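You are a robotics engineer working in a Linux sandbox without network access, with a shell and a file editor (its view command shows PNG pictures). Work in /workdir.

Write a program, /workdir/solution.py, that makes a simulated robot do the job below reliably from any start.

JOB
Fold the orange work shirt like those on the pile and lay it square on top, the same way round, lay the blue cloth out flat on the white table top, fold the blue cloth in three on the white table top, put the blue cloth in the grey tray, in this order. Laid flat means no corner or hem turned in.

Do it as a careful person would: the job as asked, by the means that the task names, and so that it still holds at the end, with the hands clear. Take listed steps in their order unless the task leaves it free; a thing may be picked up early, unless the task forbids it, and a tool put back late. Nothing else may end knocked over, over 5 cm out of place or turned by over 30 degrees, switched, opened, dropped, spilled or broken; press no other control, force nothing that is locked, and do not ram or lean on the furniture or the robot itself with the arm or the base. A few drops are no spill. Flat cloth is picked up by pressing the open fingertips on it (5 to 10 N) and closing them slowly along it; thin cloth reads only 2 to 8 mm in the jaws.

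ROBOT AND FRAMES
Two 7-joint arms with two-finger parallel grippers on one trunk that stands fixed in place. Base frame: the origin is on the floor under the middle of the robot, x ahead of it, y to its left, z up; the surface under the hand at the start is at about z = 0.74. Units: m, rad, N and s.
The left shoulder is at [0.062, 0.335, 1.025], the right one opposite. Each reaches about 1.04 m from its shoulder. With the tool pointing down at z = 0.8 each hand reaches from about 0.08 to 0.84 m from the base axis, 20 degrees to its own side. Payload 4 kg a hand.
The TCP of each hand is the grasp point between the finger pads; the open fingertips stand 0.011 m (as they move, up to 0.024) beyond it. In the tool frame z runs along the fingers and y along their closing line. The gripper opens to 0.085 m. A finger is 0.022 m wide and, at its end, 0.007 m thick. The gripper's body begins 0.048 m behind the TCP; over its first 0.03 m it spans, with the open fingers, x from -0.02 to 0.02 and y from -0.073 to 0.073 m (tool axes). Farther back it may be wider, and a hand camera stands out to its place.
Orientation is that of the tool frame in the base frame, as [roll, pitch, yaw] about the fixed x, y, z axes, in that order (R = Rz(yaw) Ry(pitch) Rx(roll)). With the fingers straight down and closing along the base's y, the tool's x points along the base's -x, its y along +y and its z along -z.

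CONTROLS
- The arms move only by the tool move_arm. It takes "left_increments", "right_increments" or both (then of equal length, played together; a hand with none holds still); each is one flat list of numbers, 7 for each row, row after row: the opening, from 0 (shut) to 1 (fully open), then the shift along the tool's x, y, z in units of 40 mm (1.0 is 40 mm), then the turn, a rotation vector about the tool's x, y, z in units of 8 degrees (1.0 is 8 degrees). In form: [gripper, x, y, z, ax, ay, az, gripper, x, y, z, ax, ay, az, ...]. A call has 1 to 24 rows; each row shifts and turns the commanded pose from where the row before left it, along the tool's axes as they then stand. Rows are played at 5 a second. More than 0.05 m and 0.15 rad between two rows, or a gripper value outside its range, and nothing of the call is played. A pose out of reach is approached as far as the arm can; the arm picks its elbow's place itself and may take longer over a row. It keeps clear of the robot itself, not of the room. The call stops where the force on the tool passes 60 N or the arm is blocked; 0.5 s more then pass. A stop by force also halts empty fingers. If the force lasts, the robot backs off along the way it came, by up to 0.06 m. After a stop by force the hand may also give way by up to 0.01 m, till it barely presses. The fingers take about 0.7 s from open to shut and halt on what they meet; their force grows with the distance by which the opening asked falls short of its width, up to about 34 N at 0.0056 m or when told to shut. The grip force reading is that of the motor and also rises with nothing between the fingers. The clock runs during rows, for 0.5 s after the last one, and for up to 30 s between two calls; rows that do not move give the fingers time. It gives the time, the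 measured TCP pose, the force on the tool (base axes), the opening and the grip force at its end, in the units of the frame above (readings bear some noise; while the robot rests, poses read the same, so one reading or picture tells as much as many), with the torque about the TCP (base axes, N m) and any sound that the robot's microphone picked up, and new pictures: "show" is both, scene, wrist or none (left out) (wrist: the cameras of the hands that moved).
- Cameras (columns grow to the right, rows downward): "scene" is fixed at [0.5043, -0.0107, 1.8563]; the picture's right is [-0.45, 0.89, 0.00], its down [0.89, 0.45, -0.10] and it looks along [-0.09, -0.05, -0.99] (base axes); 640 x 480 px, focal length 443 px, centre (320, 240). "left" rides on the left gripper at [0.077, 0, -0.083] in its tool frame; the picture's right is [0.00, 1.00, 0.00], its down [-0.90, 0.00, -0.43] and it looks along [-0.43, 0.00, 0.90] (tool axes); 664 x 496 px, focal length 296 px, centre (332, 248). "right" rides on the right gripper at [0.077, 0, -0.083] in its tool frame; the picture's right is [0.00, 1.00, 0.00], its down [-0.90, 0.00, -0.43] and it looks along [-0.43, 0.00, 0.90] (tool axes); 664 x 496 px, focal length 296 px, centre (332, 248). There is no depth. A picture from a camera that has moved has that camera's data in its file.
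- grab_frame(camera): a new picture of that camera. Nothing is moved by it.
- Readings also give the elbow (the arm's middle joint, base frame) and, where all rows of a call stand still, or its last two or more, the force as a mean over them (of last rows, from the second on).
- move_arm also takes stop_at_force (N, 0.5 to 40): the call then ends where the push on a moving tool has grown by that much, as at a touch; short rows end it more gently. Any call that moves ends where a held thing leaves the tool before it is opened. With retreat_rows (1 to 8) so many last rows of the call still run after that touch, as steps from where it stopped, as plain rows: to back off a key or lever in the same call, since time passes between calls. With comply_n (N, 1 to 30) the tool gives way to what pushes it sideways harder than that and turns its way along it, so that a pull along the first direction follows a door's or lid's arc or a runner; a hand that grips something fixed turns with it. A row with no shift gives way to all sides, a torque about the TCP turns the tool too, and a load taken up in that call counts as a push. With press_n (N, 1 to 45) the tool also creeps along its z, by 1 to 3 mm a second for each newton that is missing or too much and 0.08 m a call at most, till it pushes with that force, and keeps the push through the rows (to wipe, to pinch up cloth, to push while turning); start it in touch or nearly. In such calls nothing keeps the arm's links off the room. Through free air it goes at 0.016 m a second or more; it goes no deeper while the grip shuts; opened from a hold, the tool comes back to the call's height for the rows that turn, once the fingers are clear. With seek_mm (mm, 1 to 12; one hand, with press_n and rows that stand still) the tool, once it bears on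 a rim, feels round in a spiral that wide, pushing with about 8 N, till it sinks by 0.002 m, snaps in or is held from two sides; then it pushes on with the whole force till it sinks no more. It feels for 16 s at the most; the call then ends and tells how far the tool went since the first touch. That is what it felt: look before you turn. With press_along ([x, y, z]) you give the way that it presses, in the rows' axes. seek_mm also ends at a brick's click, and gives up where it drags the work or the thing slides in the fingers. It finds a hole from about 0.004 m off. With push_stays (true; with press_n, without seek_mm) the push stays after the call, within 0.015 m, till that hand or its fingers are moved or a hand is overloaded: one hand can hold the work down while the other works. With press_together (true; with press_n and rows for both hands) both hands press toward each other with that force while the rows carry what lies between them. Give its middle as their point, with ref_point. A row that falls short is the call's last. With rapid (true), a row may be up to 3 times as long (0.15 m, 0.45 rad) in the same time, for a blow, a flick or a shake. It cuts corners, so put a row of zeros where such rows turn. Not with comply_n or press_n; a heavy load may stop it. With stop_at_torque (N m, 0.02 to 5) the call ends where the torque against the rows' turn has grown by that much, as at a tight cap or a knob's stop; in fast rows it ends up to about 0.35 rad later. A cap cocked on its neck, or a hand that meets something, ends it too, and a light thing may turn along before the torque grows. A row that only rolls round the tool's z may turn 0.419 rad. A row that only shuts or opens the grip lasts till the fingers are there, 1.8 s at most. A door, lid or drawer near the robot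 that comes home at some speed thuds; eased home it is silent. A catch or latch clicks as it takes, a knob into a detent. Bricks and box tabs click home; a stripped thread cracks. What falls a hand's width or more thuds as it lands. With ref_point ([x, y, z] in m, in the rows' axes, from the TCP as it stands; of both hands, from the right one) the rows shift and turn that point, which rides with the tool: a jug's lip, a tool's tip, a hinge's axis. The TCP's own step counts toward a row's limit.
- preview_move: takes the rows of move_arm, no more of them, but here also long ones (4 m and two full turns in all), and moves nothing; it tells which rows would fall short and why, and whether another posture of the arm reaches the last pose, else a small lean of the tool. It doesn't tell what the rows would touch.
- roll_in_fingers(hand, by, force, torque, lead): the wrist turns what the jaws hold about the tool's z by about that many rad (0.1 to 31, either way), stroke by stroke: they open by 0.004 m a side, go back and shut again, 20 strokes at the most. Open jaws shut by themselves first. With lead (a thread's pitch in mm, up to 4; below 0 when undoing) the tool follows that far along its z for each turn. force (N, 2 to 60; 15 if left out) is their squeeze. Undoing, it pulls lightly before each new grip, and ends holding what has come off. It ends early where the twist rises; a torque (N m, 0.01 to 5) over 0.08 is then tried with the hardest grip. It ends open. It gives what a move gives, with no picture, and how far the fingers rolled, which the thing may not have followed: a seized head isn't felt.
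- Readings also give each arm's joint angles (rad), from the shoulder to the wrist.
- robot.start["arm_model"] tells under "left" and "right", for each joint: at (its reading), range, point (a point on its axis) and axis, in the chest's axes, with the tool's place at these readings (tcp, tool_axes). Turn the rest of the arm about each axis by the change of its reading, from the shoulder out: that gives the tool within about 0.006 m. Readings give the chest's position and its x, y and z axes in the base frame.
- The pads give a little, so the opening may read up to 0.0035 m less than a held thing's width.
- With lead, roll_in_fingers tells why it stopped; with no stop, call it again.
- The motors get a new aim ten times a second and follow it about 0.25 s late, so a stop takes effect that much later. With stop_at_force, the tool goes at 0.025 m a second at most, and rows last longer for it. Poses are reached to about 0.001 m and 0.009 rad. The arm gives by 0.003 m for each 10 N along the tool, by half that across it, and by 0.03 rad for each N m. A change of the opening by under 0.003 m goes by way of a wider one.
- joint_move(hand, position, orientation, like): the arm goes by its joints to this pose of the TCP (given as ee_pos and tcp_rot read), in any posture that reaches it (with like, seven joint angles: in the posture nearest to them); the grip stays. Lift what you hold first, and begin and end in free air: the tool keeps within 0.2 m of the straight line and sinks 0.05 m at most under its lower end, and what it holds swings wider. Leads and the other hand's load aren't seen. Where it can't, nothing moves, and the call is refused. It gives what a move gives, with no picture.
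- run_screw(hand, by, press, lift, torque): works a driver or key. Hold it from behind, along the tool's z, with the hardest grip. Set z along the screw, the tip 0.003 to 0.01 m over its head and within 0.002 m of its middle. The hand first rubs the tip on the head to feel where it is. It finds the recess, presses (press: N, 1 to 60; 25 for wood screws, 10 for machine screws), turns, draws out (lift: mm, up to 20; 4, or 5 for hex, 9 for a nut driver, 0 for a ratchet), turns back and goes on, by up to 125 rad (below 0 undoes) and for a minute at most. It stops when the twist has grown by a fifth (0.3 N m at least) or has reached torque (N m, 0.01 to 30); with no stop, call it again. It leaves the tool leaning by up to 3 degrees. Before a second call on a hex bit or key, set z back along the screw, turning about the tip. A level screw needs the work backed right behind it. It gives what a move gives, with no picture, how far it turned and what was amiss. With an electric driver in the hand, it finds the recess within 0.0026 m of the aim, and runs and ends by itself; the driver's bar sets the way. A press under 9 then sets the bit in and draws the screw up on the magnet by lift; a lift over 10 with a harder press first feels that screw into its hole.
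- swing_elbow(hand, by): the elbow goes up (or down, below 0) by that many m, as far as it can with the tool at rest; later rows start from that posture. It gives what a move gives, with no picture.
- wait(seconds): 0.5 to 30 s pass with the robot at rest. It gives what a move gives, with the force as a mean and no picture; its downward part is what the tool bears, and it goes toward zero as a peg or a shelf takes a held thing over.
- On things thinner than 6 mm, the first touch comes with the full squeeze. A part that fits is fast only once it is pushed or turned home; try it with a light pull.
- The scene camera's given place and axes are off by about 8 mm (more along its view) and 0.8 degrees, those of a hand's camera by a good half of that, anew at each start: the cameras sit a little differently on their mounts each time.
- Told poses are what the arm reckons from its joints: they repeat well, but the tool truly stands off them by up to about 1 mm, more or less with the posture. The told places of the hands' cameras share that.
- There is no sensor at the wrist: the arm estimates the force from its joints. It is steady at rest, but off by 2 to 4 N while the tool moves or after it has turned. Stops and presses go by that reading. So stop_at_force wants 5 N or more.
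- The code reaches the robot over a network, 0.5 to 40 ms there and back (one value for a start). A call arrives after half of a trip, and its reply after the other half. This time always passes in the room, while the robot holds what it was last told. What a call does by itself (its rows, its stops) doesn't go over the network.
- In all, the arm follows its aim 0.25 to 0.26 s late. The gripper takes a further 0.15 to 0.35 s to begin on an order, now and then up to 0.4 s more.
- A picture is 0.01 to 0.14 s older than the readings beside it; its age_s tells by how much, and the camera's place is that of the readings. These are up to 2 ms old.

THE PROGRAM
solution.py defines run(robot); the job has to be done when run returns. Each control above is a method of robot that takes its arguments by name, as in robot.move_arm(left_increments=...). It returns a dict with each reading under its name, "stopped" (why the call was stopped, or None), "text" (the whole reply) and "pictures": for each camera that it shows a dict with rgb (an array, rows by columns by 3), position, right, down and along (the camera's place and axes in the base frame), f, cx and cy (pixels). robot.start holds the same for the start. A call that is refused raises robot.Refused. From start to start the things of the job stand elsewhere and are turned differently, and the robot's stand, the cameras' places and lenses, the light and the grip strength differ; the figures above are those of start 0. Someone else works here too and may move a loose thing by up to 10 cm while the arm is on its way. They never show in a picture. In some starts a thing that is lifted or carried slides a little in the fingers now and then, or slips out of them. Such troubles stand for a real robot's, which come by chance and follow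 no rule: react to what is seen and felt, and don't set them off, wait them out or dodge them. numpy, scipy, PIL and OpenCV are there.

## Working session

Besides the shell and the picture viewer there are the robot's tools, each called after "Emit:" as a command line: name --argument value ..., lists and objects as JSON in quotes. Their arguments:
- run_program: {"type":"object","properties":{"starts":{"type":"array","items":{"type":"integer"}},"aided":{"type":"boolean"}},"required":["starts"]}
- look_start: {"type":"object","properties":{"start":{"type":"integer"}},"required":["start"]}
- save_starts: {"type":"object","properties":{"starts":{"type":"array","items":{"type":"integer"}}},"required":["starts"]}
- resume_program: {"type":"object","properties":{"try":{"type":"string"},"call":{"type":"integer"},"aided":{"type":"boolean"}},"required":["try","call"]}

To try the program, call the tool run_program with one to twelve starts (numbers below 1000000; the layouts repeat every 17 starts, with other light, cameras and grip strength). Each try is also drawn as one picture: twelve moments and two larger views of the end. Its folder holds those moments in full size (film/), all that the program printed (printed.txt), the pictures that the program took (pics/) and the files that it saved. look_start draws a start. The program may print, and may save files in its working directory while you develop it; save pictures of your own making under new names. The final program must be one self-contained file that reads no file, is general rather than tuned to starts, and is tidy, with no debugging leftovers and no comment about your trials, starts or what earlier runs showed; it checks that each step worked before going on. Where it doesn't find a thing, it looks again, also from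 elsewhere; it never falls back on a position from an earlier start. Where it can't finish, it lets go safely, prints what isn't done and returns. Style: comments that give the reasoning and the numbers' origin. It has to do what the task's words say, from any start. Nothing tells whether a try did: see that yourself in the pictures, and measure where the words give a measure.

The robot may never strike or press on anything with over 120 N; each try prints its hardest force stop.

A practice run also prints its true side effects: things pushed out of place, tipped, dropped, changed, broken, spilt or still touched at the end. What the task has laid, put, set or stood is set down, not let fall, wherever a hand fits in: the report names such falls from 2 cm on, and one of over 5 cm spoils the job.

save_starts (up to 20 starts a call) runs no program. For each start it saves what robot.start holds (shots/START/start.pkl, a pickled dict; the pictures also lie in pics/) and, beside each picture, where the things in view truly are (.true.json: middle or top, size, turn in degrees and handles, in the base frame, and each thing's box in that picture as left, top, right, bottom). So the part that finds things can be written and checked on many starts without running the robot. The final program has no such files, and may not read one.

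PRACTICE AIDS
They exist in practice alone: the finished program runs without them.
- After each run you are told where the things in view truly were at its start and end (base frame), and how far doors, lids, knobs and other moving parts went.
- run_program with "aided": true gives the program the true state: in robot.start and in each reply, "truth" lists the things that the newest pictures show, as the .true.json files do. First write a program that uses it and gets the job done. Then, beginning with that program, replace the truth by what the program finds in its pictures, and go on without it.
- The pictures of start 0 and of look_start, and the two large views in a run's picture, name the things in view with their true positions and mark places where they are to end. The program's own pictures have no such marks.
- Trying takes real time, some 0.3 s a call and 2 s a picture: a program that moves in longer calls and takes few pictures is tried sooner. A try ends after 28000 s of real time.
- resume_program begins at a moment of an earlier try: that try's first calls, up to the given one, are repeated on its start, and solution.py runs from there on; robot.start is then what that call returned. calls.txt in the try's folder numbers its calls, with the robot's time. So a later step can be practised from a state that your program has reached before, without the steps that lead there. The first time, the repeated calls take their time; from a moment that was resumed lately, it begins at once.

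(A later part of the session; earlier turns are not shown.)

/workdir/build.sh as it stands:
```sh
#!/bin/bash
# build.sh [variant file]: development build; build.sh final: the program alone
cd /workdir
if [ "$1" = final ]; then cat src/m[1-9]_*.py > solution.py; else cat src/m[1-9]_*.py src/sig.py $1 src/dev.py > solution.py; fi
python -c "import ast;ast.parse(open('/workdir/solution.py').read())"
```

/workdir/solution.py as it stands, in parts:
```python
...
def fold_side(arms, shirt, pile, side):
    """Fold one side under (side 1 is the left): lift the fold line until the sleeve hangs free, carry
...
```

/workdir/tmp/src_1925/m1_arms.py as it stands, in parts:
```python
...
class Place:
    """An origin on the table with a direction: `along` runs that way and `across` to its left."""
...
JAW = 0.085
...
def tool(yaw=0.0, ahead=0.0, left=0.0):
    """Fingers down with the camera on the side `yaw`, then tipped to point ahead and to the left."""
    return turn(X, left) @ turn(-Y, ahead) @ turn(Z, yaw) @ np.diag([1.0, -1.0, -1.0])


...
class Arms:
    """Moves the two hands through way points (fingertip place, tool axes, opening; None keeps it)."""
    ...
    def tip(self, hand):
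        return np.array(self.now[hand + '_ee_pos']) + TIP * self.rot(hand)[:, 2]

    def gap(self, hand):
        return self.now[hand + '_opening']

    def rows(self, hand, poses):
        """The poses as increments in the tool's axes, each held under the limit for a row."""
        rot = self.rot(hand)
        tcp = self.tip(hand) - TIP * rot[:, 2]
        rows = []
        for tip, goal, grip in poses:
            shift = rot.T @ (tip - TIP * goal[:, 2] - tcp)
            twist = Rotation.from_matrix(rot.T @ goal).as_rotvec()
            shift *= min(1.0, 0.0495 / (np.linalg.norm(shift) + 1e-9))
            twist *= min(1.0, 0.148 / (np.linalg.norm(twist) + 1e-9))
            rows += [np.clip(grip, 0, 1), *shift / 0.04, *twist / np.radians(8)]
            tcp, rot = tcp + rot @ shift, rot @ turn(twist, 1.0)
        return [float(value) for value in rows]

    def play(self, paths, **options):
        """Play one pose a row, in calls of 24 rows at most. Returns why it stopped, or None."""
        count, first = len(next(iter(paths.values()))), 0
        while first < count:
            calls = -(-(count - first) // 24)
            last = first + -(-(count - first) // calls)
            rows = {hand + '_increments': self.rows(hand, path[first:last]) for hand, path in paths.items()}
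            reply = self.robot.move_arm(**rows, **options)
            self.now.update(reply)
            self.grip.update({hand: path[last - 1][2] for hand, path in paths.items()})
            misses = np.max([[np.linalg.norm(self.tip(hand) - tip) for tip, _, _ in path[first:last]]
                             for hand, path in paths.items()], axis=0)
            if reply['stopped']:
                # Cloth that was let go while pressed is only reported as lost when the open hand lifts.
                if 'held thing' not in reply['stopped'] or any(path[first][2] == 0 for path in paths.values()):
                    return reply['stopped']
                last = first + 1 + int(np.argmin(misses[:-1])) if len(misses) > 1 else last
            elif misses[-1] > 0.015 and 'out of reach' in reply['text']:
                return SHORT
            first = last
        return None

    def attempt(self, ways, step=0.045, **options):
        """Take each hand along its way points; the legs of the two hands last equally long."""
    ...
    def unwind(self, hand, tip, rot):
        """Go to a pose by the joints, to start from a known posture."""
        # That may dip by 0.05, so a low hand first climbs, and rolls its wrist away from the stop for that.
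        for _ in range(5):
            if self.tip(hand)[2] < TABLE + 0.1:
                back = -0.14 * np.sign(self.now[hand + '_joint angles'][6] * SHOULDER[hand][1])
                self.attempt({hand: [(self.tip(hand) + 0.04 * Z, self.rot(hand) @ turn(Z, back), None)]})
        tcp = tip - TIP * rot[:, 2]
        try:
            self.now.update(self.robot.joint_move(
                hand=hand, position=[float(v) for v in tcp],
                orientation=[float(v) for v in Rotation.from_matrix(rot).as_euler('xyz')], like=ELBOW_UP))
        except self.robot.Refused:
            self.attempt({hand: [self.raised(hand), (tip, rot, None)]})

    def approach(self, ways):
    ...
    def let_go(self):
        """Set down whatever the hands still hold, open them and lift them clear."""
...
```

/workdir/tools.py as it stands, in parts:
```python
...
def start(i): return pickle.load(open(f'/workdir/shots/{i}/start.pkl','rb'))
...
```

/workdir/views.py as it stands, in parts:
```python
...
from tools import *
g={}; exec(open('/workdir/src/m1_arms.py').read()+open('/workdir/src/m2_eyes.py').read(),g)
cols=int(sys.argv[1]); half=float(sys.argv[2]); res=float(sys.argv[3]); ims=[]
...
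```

View /workdir/tmp/m1.jpg

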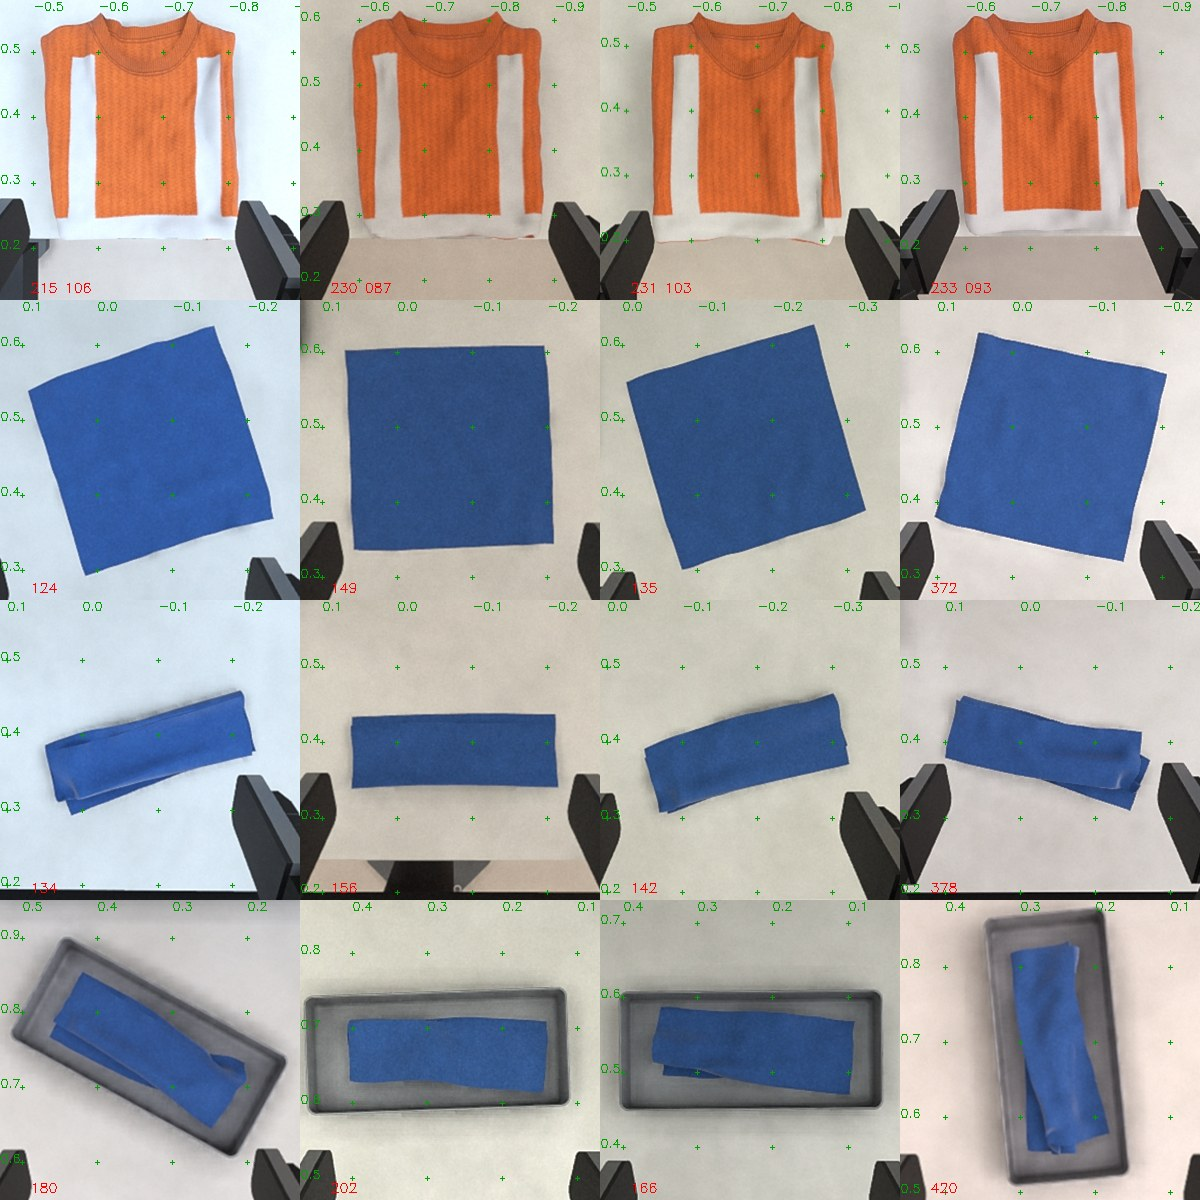

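View /workdir/tmp/m2.jpg

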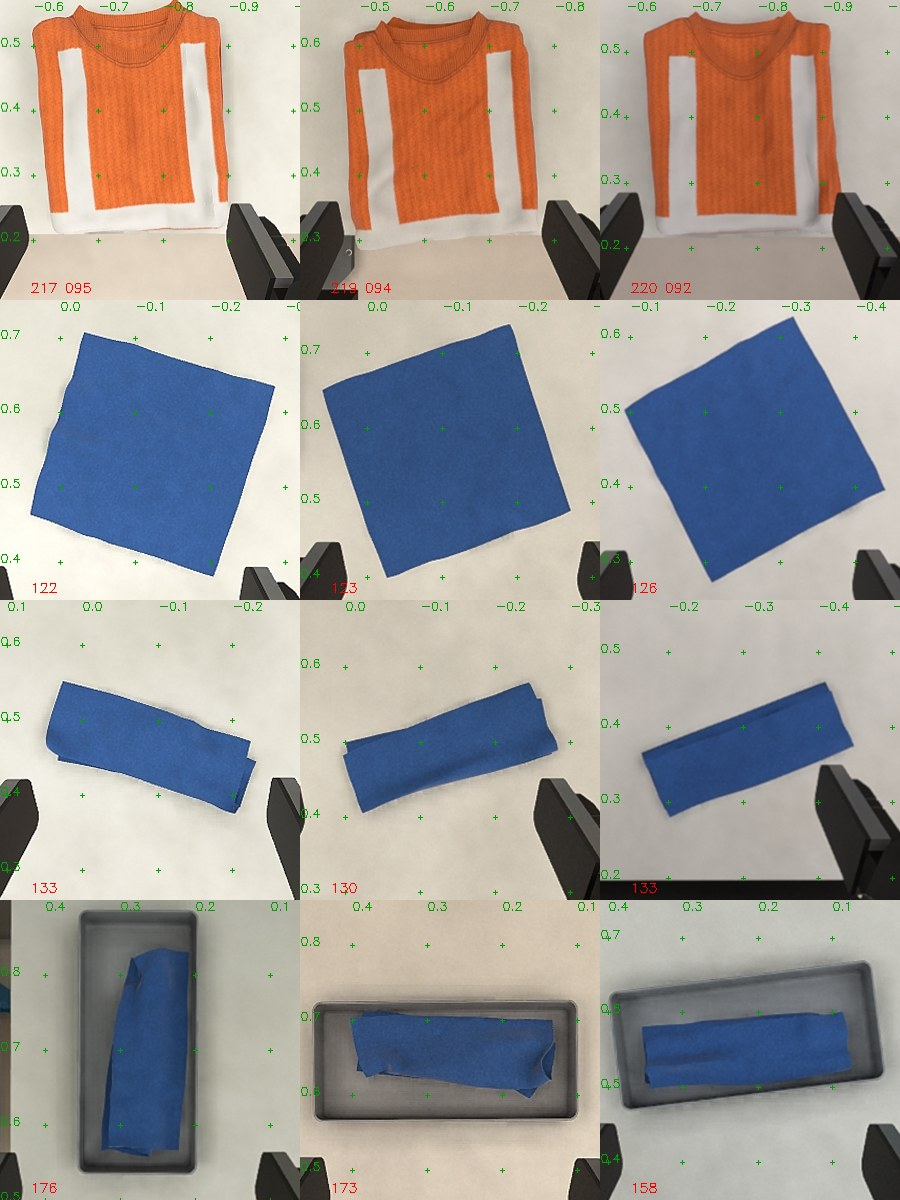

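View /workdir/runs/086_start206/film.png

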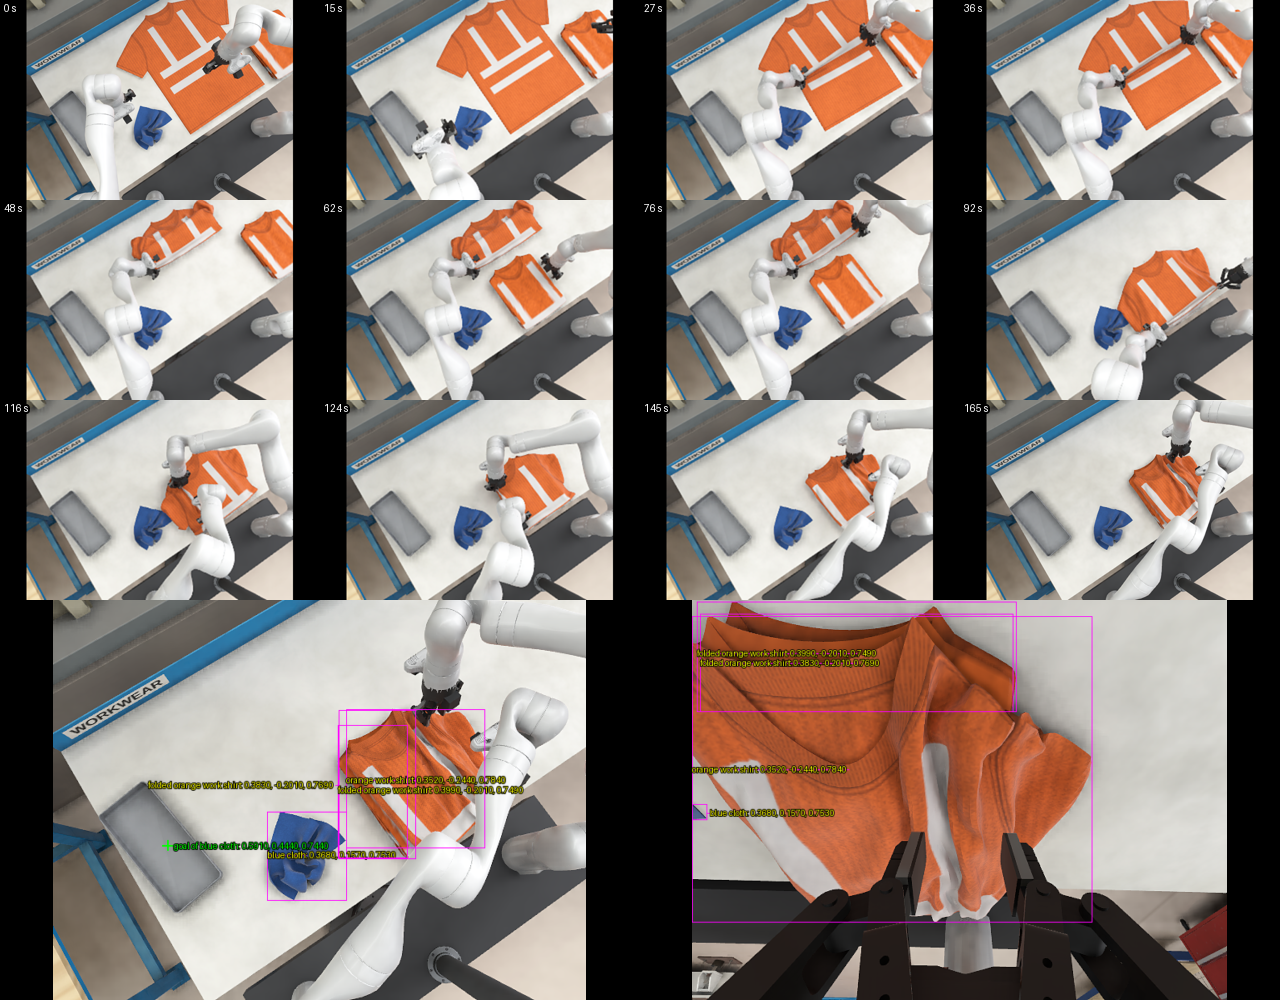

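```bash
cd /workdir && python - <<'E'
def sub(p,a,b):
    s=open(p).read(); assert s.count(a)==1,(p,a,s.count(a)); open(p,'w').write(s.replace(a,b))
A='src/m1_arms.py'
sub(A,'''        count, first = len(next(iter(paths.values()))), 0
''','''        count, first, refusals = len(next(iter(paths.values()))), 0, 0
''')
sub(A,'''            reply = self.robot.move_arm(**rows, **options)
''','''            try:
                reply = self.robot.move_arm(**rows, **options)
            except self.robot.Refused as refusal:
                # A call can be broken off half way, so the hands go on from the row that they have got to.
                self.read_afresh()
                refusals += 1
                if refusals > 2:
                    return str(refusal)
                first = min(range(first, last), key=lambda row: sum(
                    np.linalg.norm(self.tip(hand) - path[row][0]) + abs(self.gap(hand) - JAW * path[row][2])
                    for hand, path in paths.items()))
                continue
''')
sub(A,'''    def rows(self, hand, poses):
''','''    def read_afresh(self):
        self.now.update(self.robot.wait(seconds=0.5))

    def rows(self, hand, poses):
''')
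sub(A,'''        except self.robot.Refused:
            self.attempt(''','''        except self.robot.Refused:
            self.read_afresh()
            self.attempt(''')
E
./build.sh final && cp solution.py tmp/solution_2105.py && rm -rf tmp/src_2105 && cp -r src tmp/src_2105
cat > t_ref.py <<'E'
from tools import *
from scipy.spatial.transform import Rotation
import solution as S
class R:
    class Refused(Exception): pass
    def __init__(s,bad): s.start=start(0); s.now={k:v for k,v in s.start.items() if k!='pictures'}; s.n=0; s.bad=bad
    def move_arm(s,**k):
        s.n+=1
        for h in ('left','right'):
            if h+'_increments' in k:
                p=np.array(s.now[h+'_ee_pos']); M=Rotation.from_euler('xyz',s.now[h+'_tcp_rot']).as_matrix()
                rows=np.array(k[h+'_increments']).reshape(-1,7); assert len(rows)<=24
                if s.n in s.bad: rows=rows[:len(rows)//2+1]
                for r in rows: p=p+M@r[1:4]*.04; M=M@Rotation.from_rotvec(r[4:]*np.radians(8)).as_matrix()
                s.now[h+'_ee_pos']=p.tolist(); s.now[h+'_tcp_rot']=Rotation.from_matrix(M).as_euler('xyz').tolist(); s.now[h+'_opening']=max(.007,rows[-1,0]*.085)
        if s.n in s.bad: raise s.Refused('broke off')
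        s.now['stopped']=None; s.now['text']=''; return dict(s.now)
    def wait(s,seconds): return dict(s.now)
    def joint_move(s,hand,position,orientation,like): s.now[hand+'_ee_pos']=position; s.now[hand+'_tcp_rot']=orientation; s.now[hand+'_joint angles']=like; return dict(s.now)
pile=S.Place((.283,-.2),.03)
for bad in [()]+[(k,) for k in range(1,9)]+[tuple(range(4,99))]:
    r=R(bad); a=S.Arms(r)
    for h,y in (('left',.27),('right',-.47)): a.unwind(h,np.array([.4,y,1.1]),S.tool(0,.6))
    try: S.fold_side(a,pile,pile,-1); print(bad,r.n,a.tip('left').round(3),a.tip('right').round(3))
    except S.Trouble as t: a.let_go(); print('Trouble',t,r.n)
E
python t_ref.py; grep -h "^real" runs/08[24]*/log.txt; grep -l "\.wait(" runs/*/solution.py | head -3; grep -h "wait" runs/*/calls.txt | head -3
```

```text
() 6 [ 0.292 -0.319  0.794] [ 0.512 -0.306  0.794]
(1,) 7 [ 0.292 -0.319  0.794] [ 0.512 -0.306  0.794]
(2,) 7 [ 0.292 -0.319  0.794] [ 0.512 -0.306  0.794]
(3,) 7 [ 0.292 -0.319  0.794] [ 0.512 -0.306  0.794]
(4,) 6 [ 0.292 -0.319  0.794] [ 0.512 -0.306  0.794]
(5,) 7 [ 0.292 -0.319  0.794] [ 0.512 -0.306  0.794]
(6,) 7 [ 0.292 -0.319  0.794] [ 0.512 -0.306  0.794]
(7,) 6 [ 0.292 -0.319  0.794] [ 0.512 -0.306  0.794]
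(8,) 6 [ 0.292 -0.319  0.794] [ 0.512 -0.306  0.794]
Trouble broke off 15
real 1673
real 1780
real 1872
real 1734
real 298
```

```bash
cd /workdir && END=$(date -d '23:00' +%s) && cat tmp/solution_2105.py > solution.py && cat >> solution.py <<E


# ================= practice only: ends the try before the working time does
import time as _time
class _Late(Exception): pass
class _Guard:
    def __init__(self, robot): self._r, self.start, self.Refused, self._t = robot, robot.start, robot.Refused, _time.time()
    def __getattr__(self, name):
        def call(**k):
            if self._t + 73 * 60 < _time.time() < $END: raise _Late
            try: return getattr(self._r, name)(**k)
            except self.Refused as refusal: print('refused:', name, str(refusal)[:100]); raise
        return call
_run = run
def run(robot):
    print('wait gives poses:', all(key in robot.wait(seconds=0.5) for key in ('left_ee_pos', 'right_tcp_rot')))
    try: _run(_Guard(robot))
    except _Late: print('CUT OFF by the practice clock')
E
python -c "import solution"
```

```text
(no output)
```

Emit:
run_program --starts '[223]'

```text
start 223: the program ran to its end; ended at 457 s after 155 calls; force stops 0; side effects: none; picture: runs/087_start223/film.png
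truly, at the start (base frame, m): orange work shirt middle [0.595, -0.25, 0.742], its own corners (two of the hem, then the upper outer ends) [[0.228, -0.001, 0.742], [0.228, -0.499, 0.742], [0.777, -0.612, 0.741], [0.777, 0.112, 0.741]], the middle of its top edge [0.909, -0.25, 0.742], 100% lying open; blue cloth middle [0.369, 0.157, 0.753], its own corners [[0.287, 0.232, 0.742], [0.334, 0.155, 0.741], [0.346, 0.034, 0.741], [0.502, 0.137, 0.741]], 43% lying open; white table top top [0.58, -0.25, 0.74], turned -90.0 degrees; wash tray top [0.591, 0.444, 0.744], turned -172.0 degrees
truly, at the end (base frame, m): orange work shirt middle [0.364, -0.689, 0.79], its own corners (two of the hem, then the upper outer ends) [[0.504, -0.634, 0.781], [0.488, -0.709, 0.791], [0.402, -0.638, 0.789], [0.432, -0.737, 0.78]], the middle of its top edge [0.554, -0.682, 0.781], 30% lying open; blue cloth middle [0.588, 0.434, 0.751], its own corners [[0.456, 0.377, 0.745], [0.713, 0.422, 0.761], [0.718, 0.425, 0.75], [0.498, 0.483, 0.76]], 34% lying open; white table top top [0.58, -0.25, 0.74], turned -90.0 degrees; wash tray top [0.592, 0.439, 0.744], turned -173.0 degrees; folded orange work shirt middle [0.388, -0.682, 0.769], turned -88.0 degrees; grey tray middle [0.592, 0.439, 0.757], turned -173.0 degrees; folded orange work shirt middle [0.404, -0.68, 0.749], turned -89.0 degrees
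wait gives poses: True
```

```bash
cd /workdir && ./build.sh final && cmp solution.py tmp/solution_2105.py && echo final restored; python check.py 087 223 2>&1 | tail -3
```

```text
final restored
223: [126 0.263x0.263 miss 0.010 dent 0.004] [147 0.096x0.280 miss 0.015 dent 0.009] [192 0.104x0.273 miss 0.017 dent 0.014] 
```

View /workdir/tmp/m.jpg

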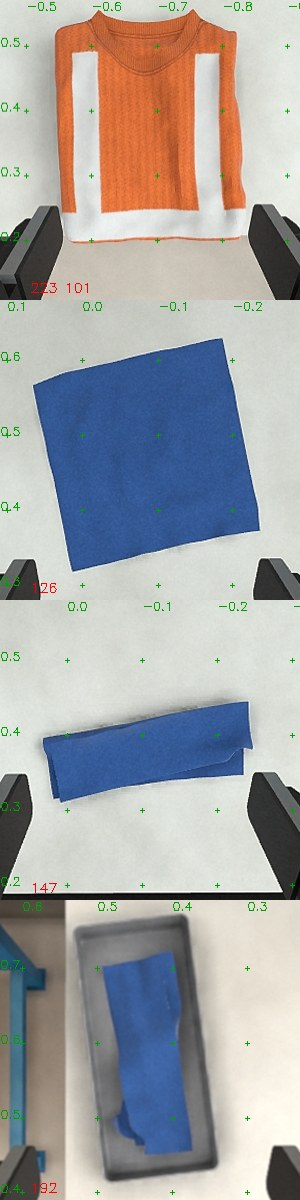

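View /workdir/runs/087_start223/film.png

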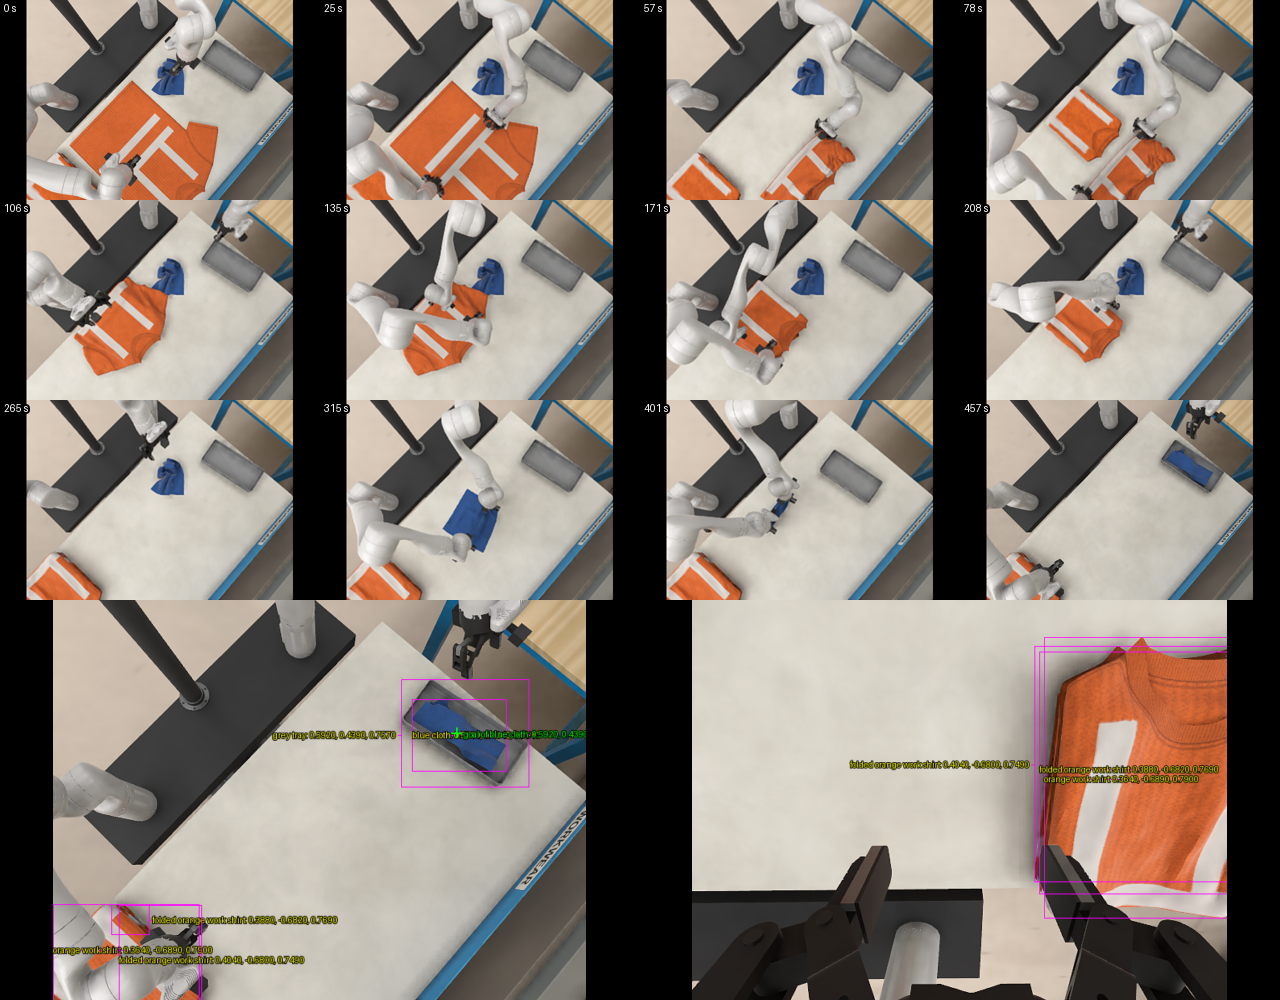

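```bash
cd /workdir && cat meas.py | head -40; cat runs/087_start223/printed.txt; awk '{printf "%s", ($4=="joint_move"?"J":($4=="grab_frame"?"|":"."))}' runs/087_start223/calls.txt
```

```text
# meas.py RUN start:x:y:yaw ... : the last shirt picture with the true outline of the pile's top shirt
import sys,glob,os,numpy as np,cv2
from tools import *
g={}; exec(open('/workdir/solution.py').read(),g)
ims=[];n=480;half=0.22
for a in sys.argv[2:]:
    s,x,y,yaw=a.split(':'); c=np.array([float(x),float(y)]); P=g['Place'](c,np.radians(float(yaw)+90))
    fs=[f for f in sorted(glob.glob(f'/workdir/runs/{sys.argv[1]}_start{s}/pics/*.png')) if not os.path.basename(f).startswith('000')]
    first=next((i for i,f in enumerate(fs) if f.endswith('left.png')),len(fs)); pic=loadpic(fs[first-1])
    z=0.795
    im=cv2.resize(top(pic,c[0]-half,c[0]+half,c[1]-half,c[1]+half,z=z,res=2*half/n),(n,n))
    for m,col in ((0,(0,200,0)),(0.015,(255,0,0))):
        pts=np.array([P.at(a*(L+m),b*(W+m))[:2] for L,W in [(0.171,0.141)] for a,b in ((1,1),(1,-1),(-1,-1),(-1,1))])
        cv2.polylines(im,[np.round((c+half-pts)[:,::-1]/(2*half/n)).astype('i4')],True,col,1)
    al,ac=P.local(g['orange_things'](g['View'](pic,z-0.74))[0]).T
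    print(s,'left %.3f right %.3f far %.3f'%(np.percentile(ac,99.9)-0.141,-np.percentile(ac,0.1)-0.141,np.percentile(al,99.9)-0.171))
    cv2.putText(im,s,(30,n-8),0,0.5,(0,0,255),1); ims.append(im)
while len(ims)%4: ims.append(np.zeros_like(ims[0]))
cv2.imwrite('/workdir/tmp/m.jpg',np.vstack([np.hstack(ims[i:i+4]) for i in range(0,len(ims),4)]),[1,88])
wait gives poses: True
..JJ|.|.......|.....||.......|...J.J.........|.......|.....J|............|.|.|.|....J.....|....|.................|.|.......|.|....||.........|.|...|......|
```

```bash
cd /workdir && python meas.py 086 230:0.434:-0.731:-89 231:0.387:-0.68:-89 233:0.396:-0.729:-87 215:0.386:-0.676:-88 217:0.395:-0.771:-87 219:0.488:-0.626:-89 220:0.389:-0.779:-87 && cp tmp/m.jpg tmp/m1.jpg && python meas.py 087 223:0.388:-0.682:-88 && python - <<'E'
import cv2
a=cv2.imread('/workdir/tmp/m1.jpg'); b=cv2.imread('/workdir/tmp/m.jpg'); a[480:,1440:]=b[:,:480]; cv2.imwrite('/workdir/tmp/m1.jpg',a,[1,88])
E
python check.py 085 218; grep -n "open(\|import \|truth\|practice\|start [0-9]" solution.py; tail -18 solution.py
```

```text
230 left -0.000 right 0.010 far 0.007
231 left 0.002 right 0.006 far -0.008
233 left 0.003 right -0.006 far -0.004
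215 left 0.018 right -0.004 far 0.003
217 left 0.025 right -0.017 far 0.002
219 left 0.008 right 0.005 far -0.010
220 left 0.006 right 0.003 far 0.003
223 left -0.004 right 0.008 far -0.005
218: [137 0.265x0.267 miss 0.009 dent 0.003] [154 0.102x0.271 miss 0.015 dent 0.006] [197 0.106x0.276 miss 0.009 dent 0.006] 
11:import itertools
13:import cv2
14:import numpy as np
15:from scipy import ndimage
16:from scipy.spatial.transform import Rotation
            arms.let_go()
    raise Trouble('five tries have failed')


def run(robot):
    arms = Arms(robot)
    # Start from a known posture, with the cameras looking a little ahead over the table.
    rot = tool(0, CAMERA_TILT + 0.2)
    for hand, y in ((LEFT, 0.27), (RIGHT, -0.47)):
        arms.unwind(hand, point((0.42, y), 0.55) - rot @ CAMERA, rot)
    left_over = 'the shirt is not folded on its pile, and the cloth is not begun'
    try:
        pile = do_shirt(arms)
        left_over = 'the cloth is not folded in the tray'
        do_cloth(arms, pile)
    except (Trouble, robot.Refused) as trouble:
        arms.let_go()
        print(f'Not done: {left_over} ({trouble}).')
```

View /workdir/tmp/m1.jpg

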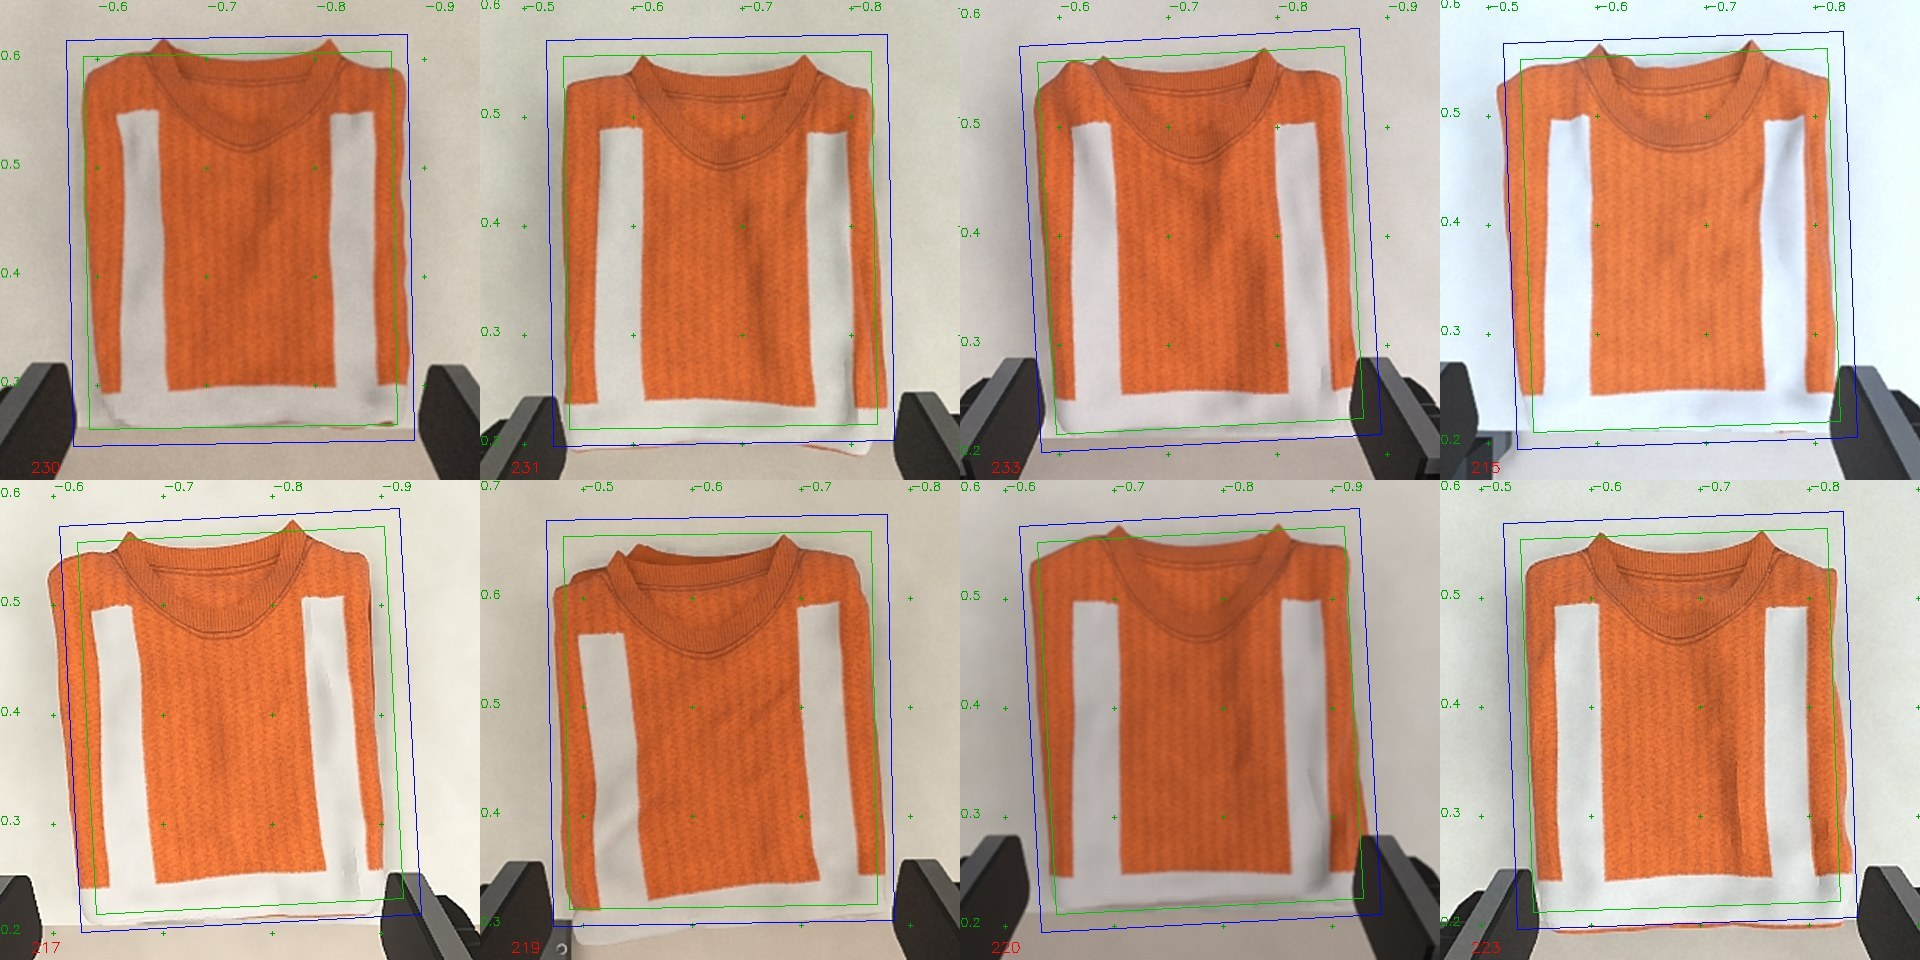

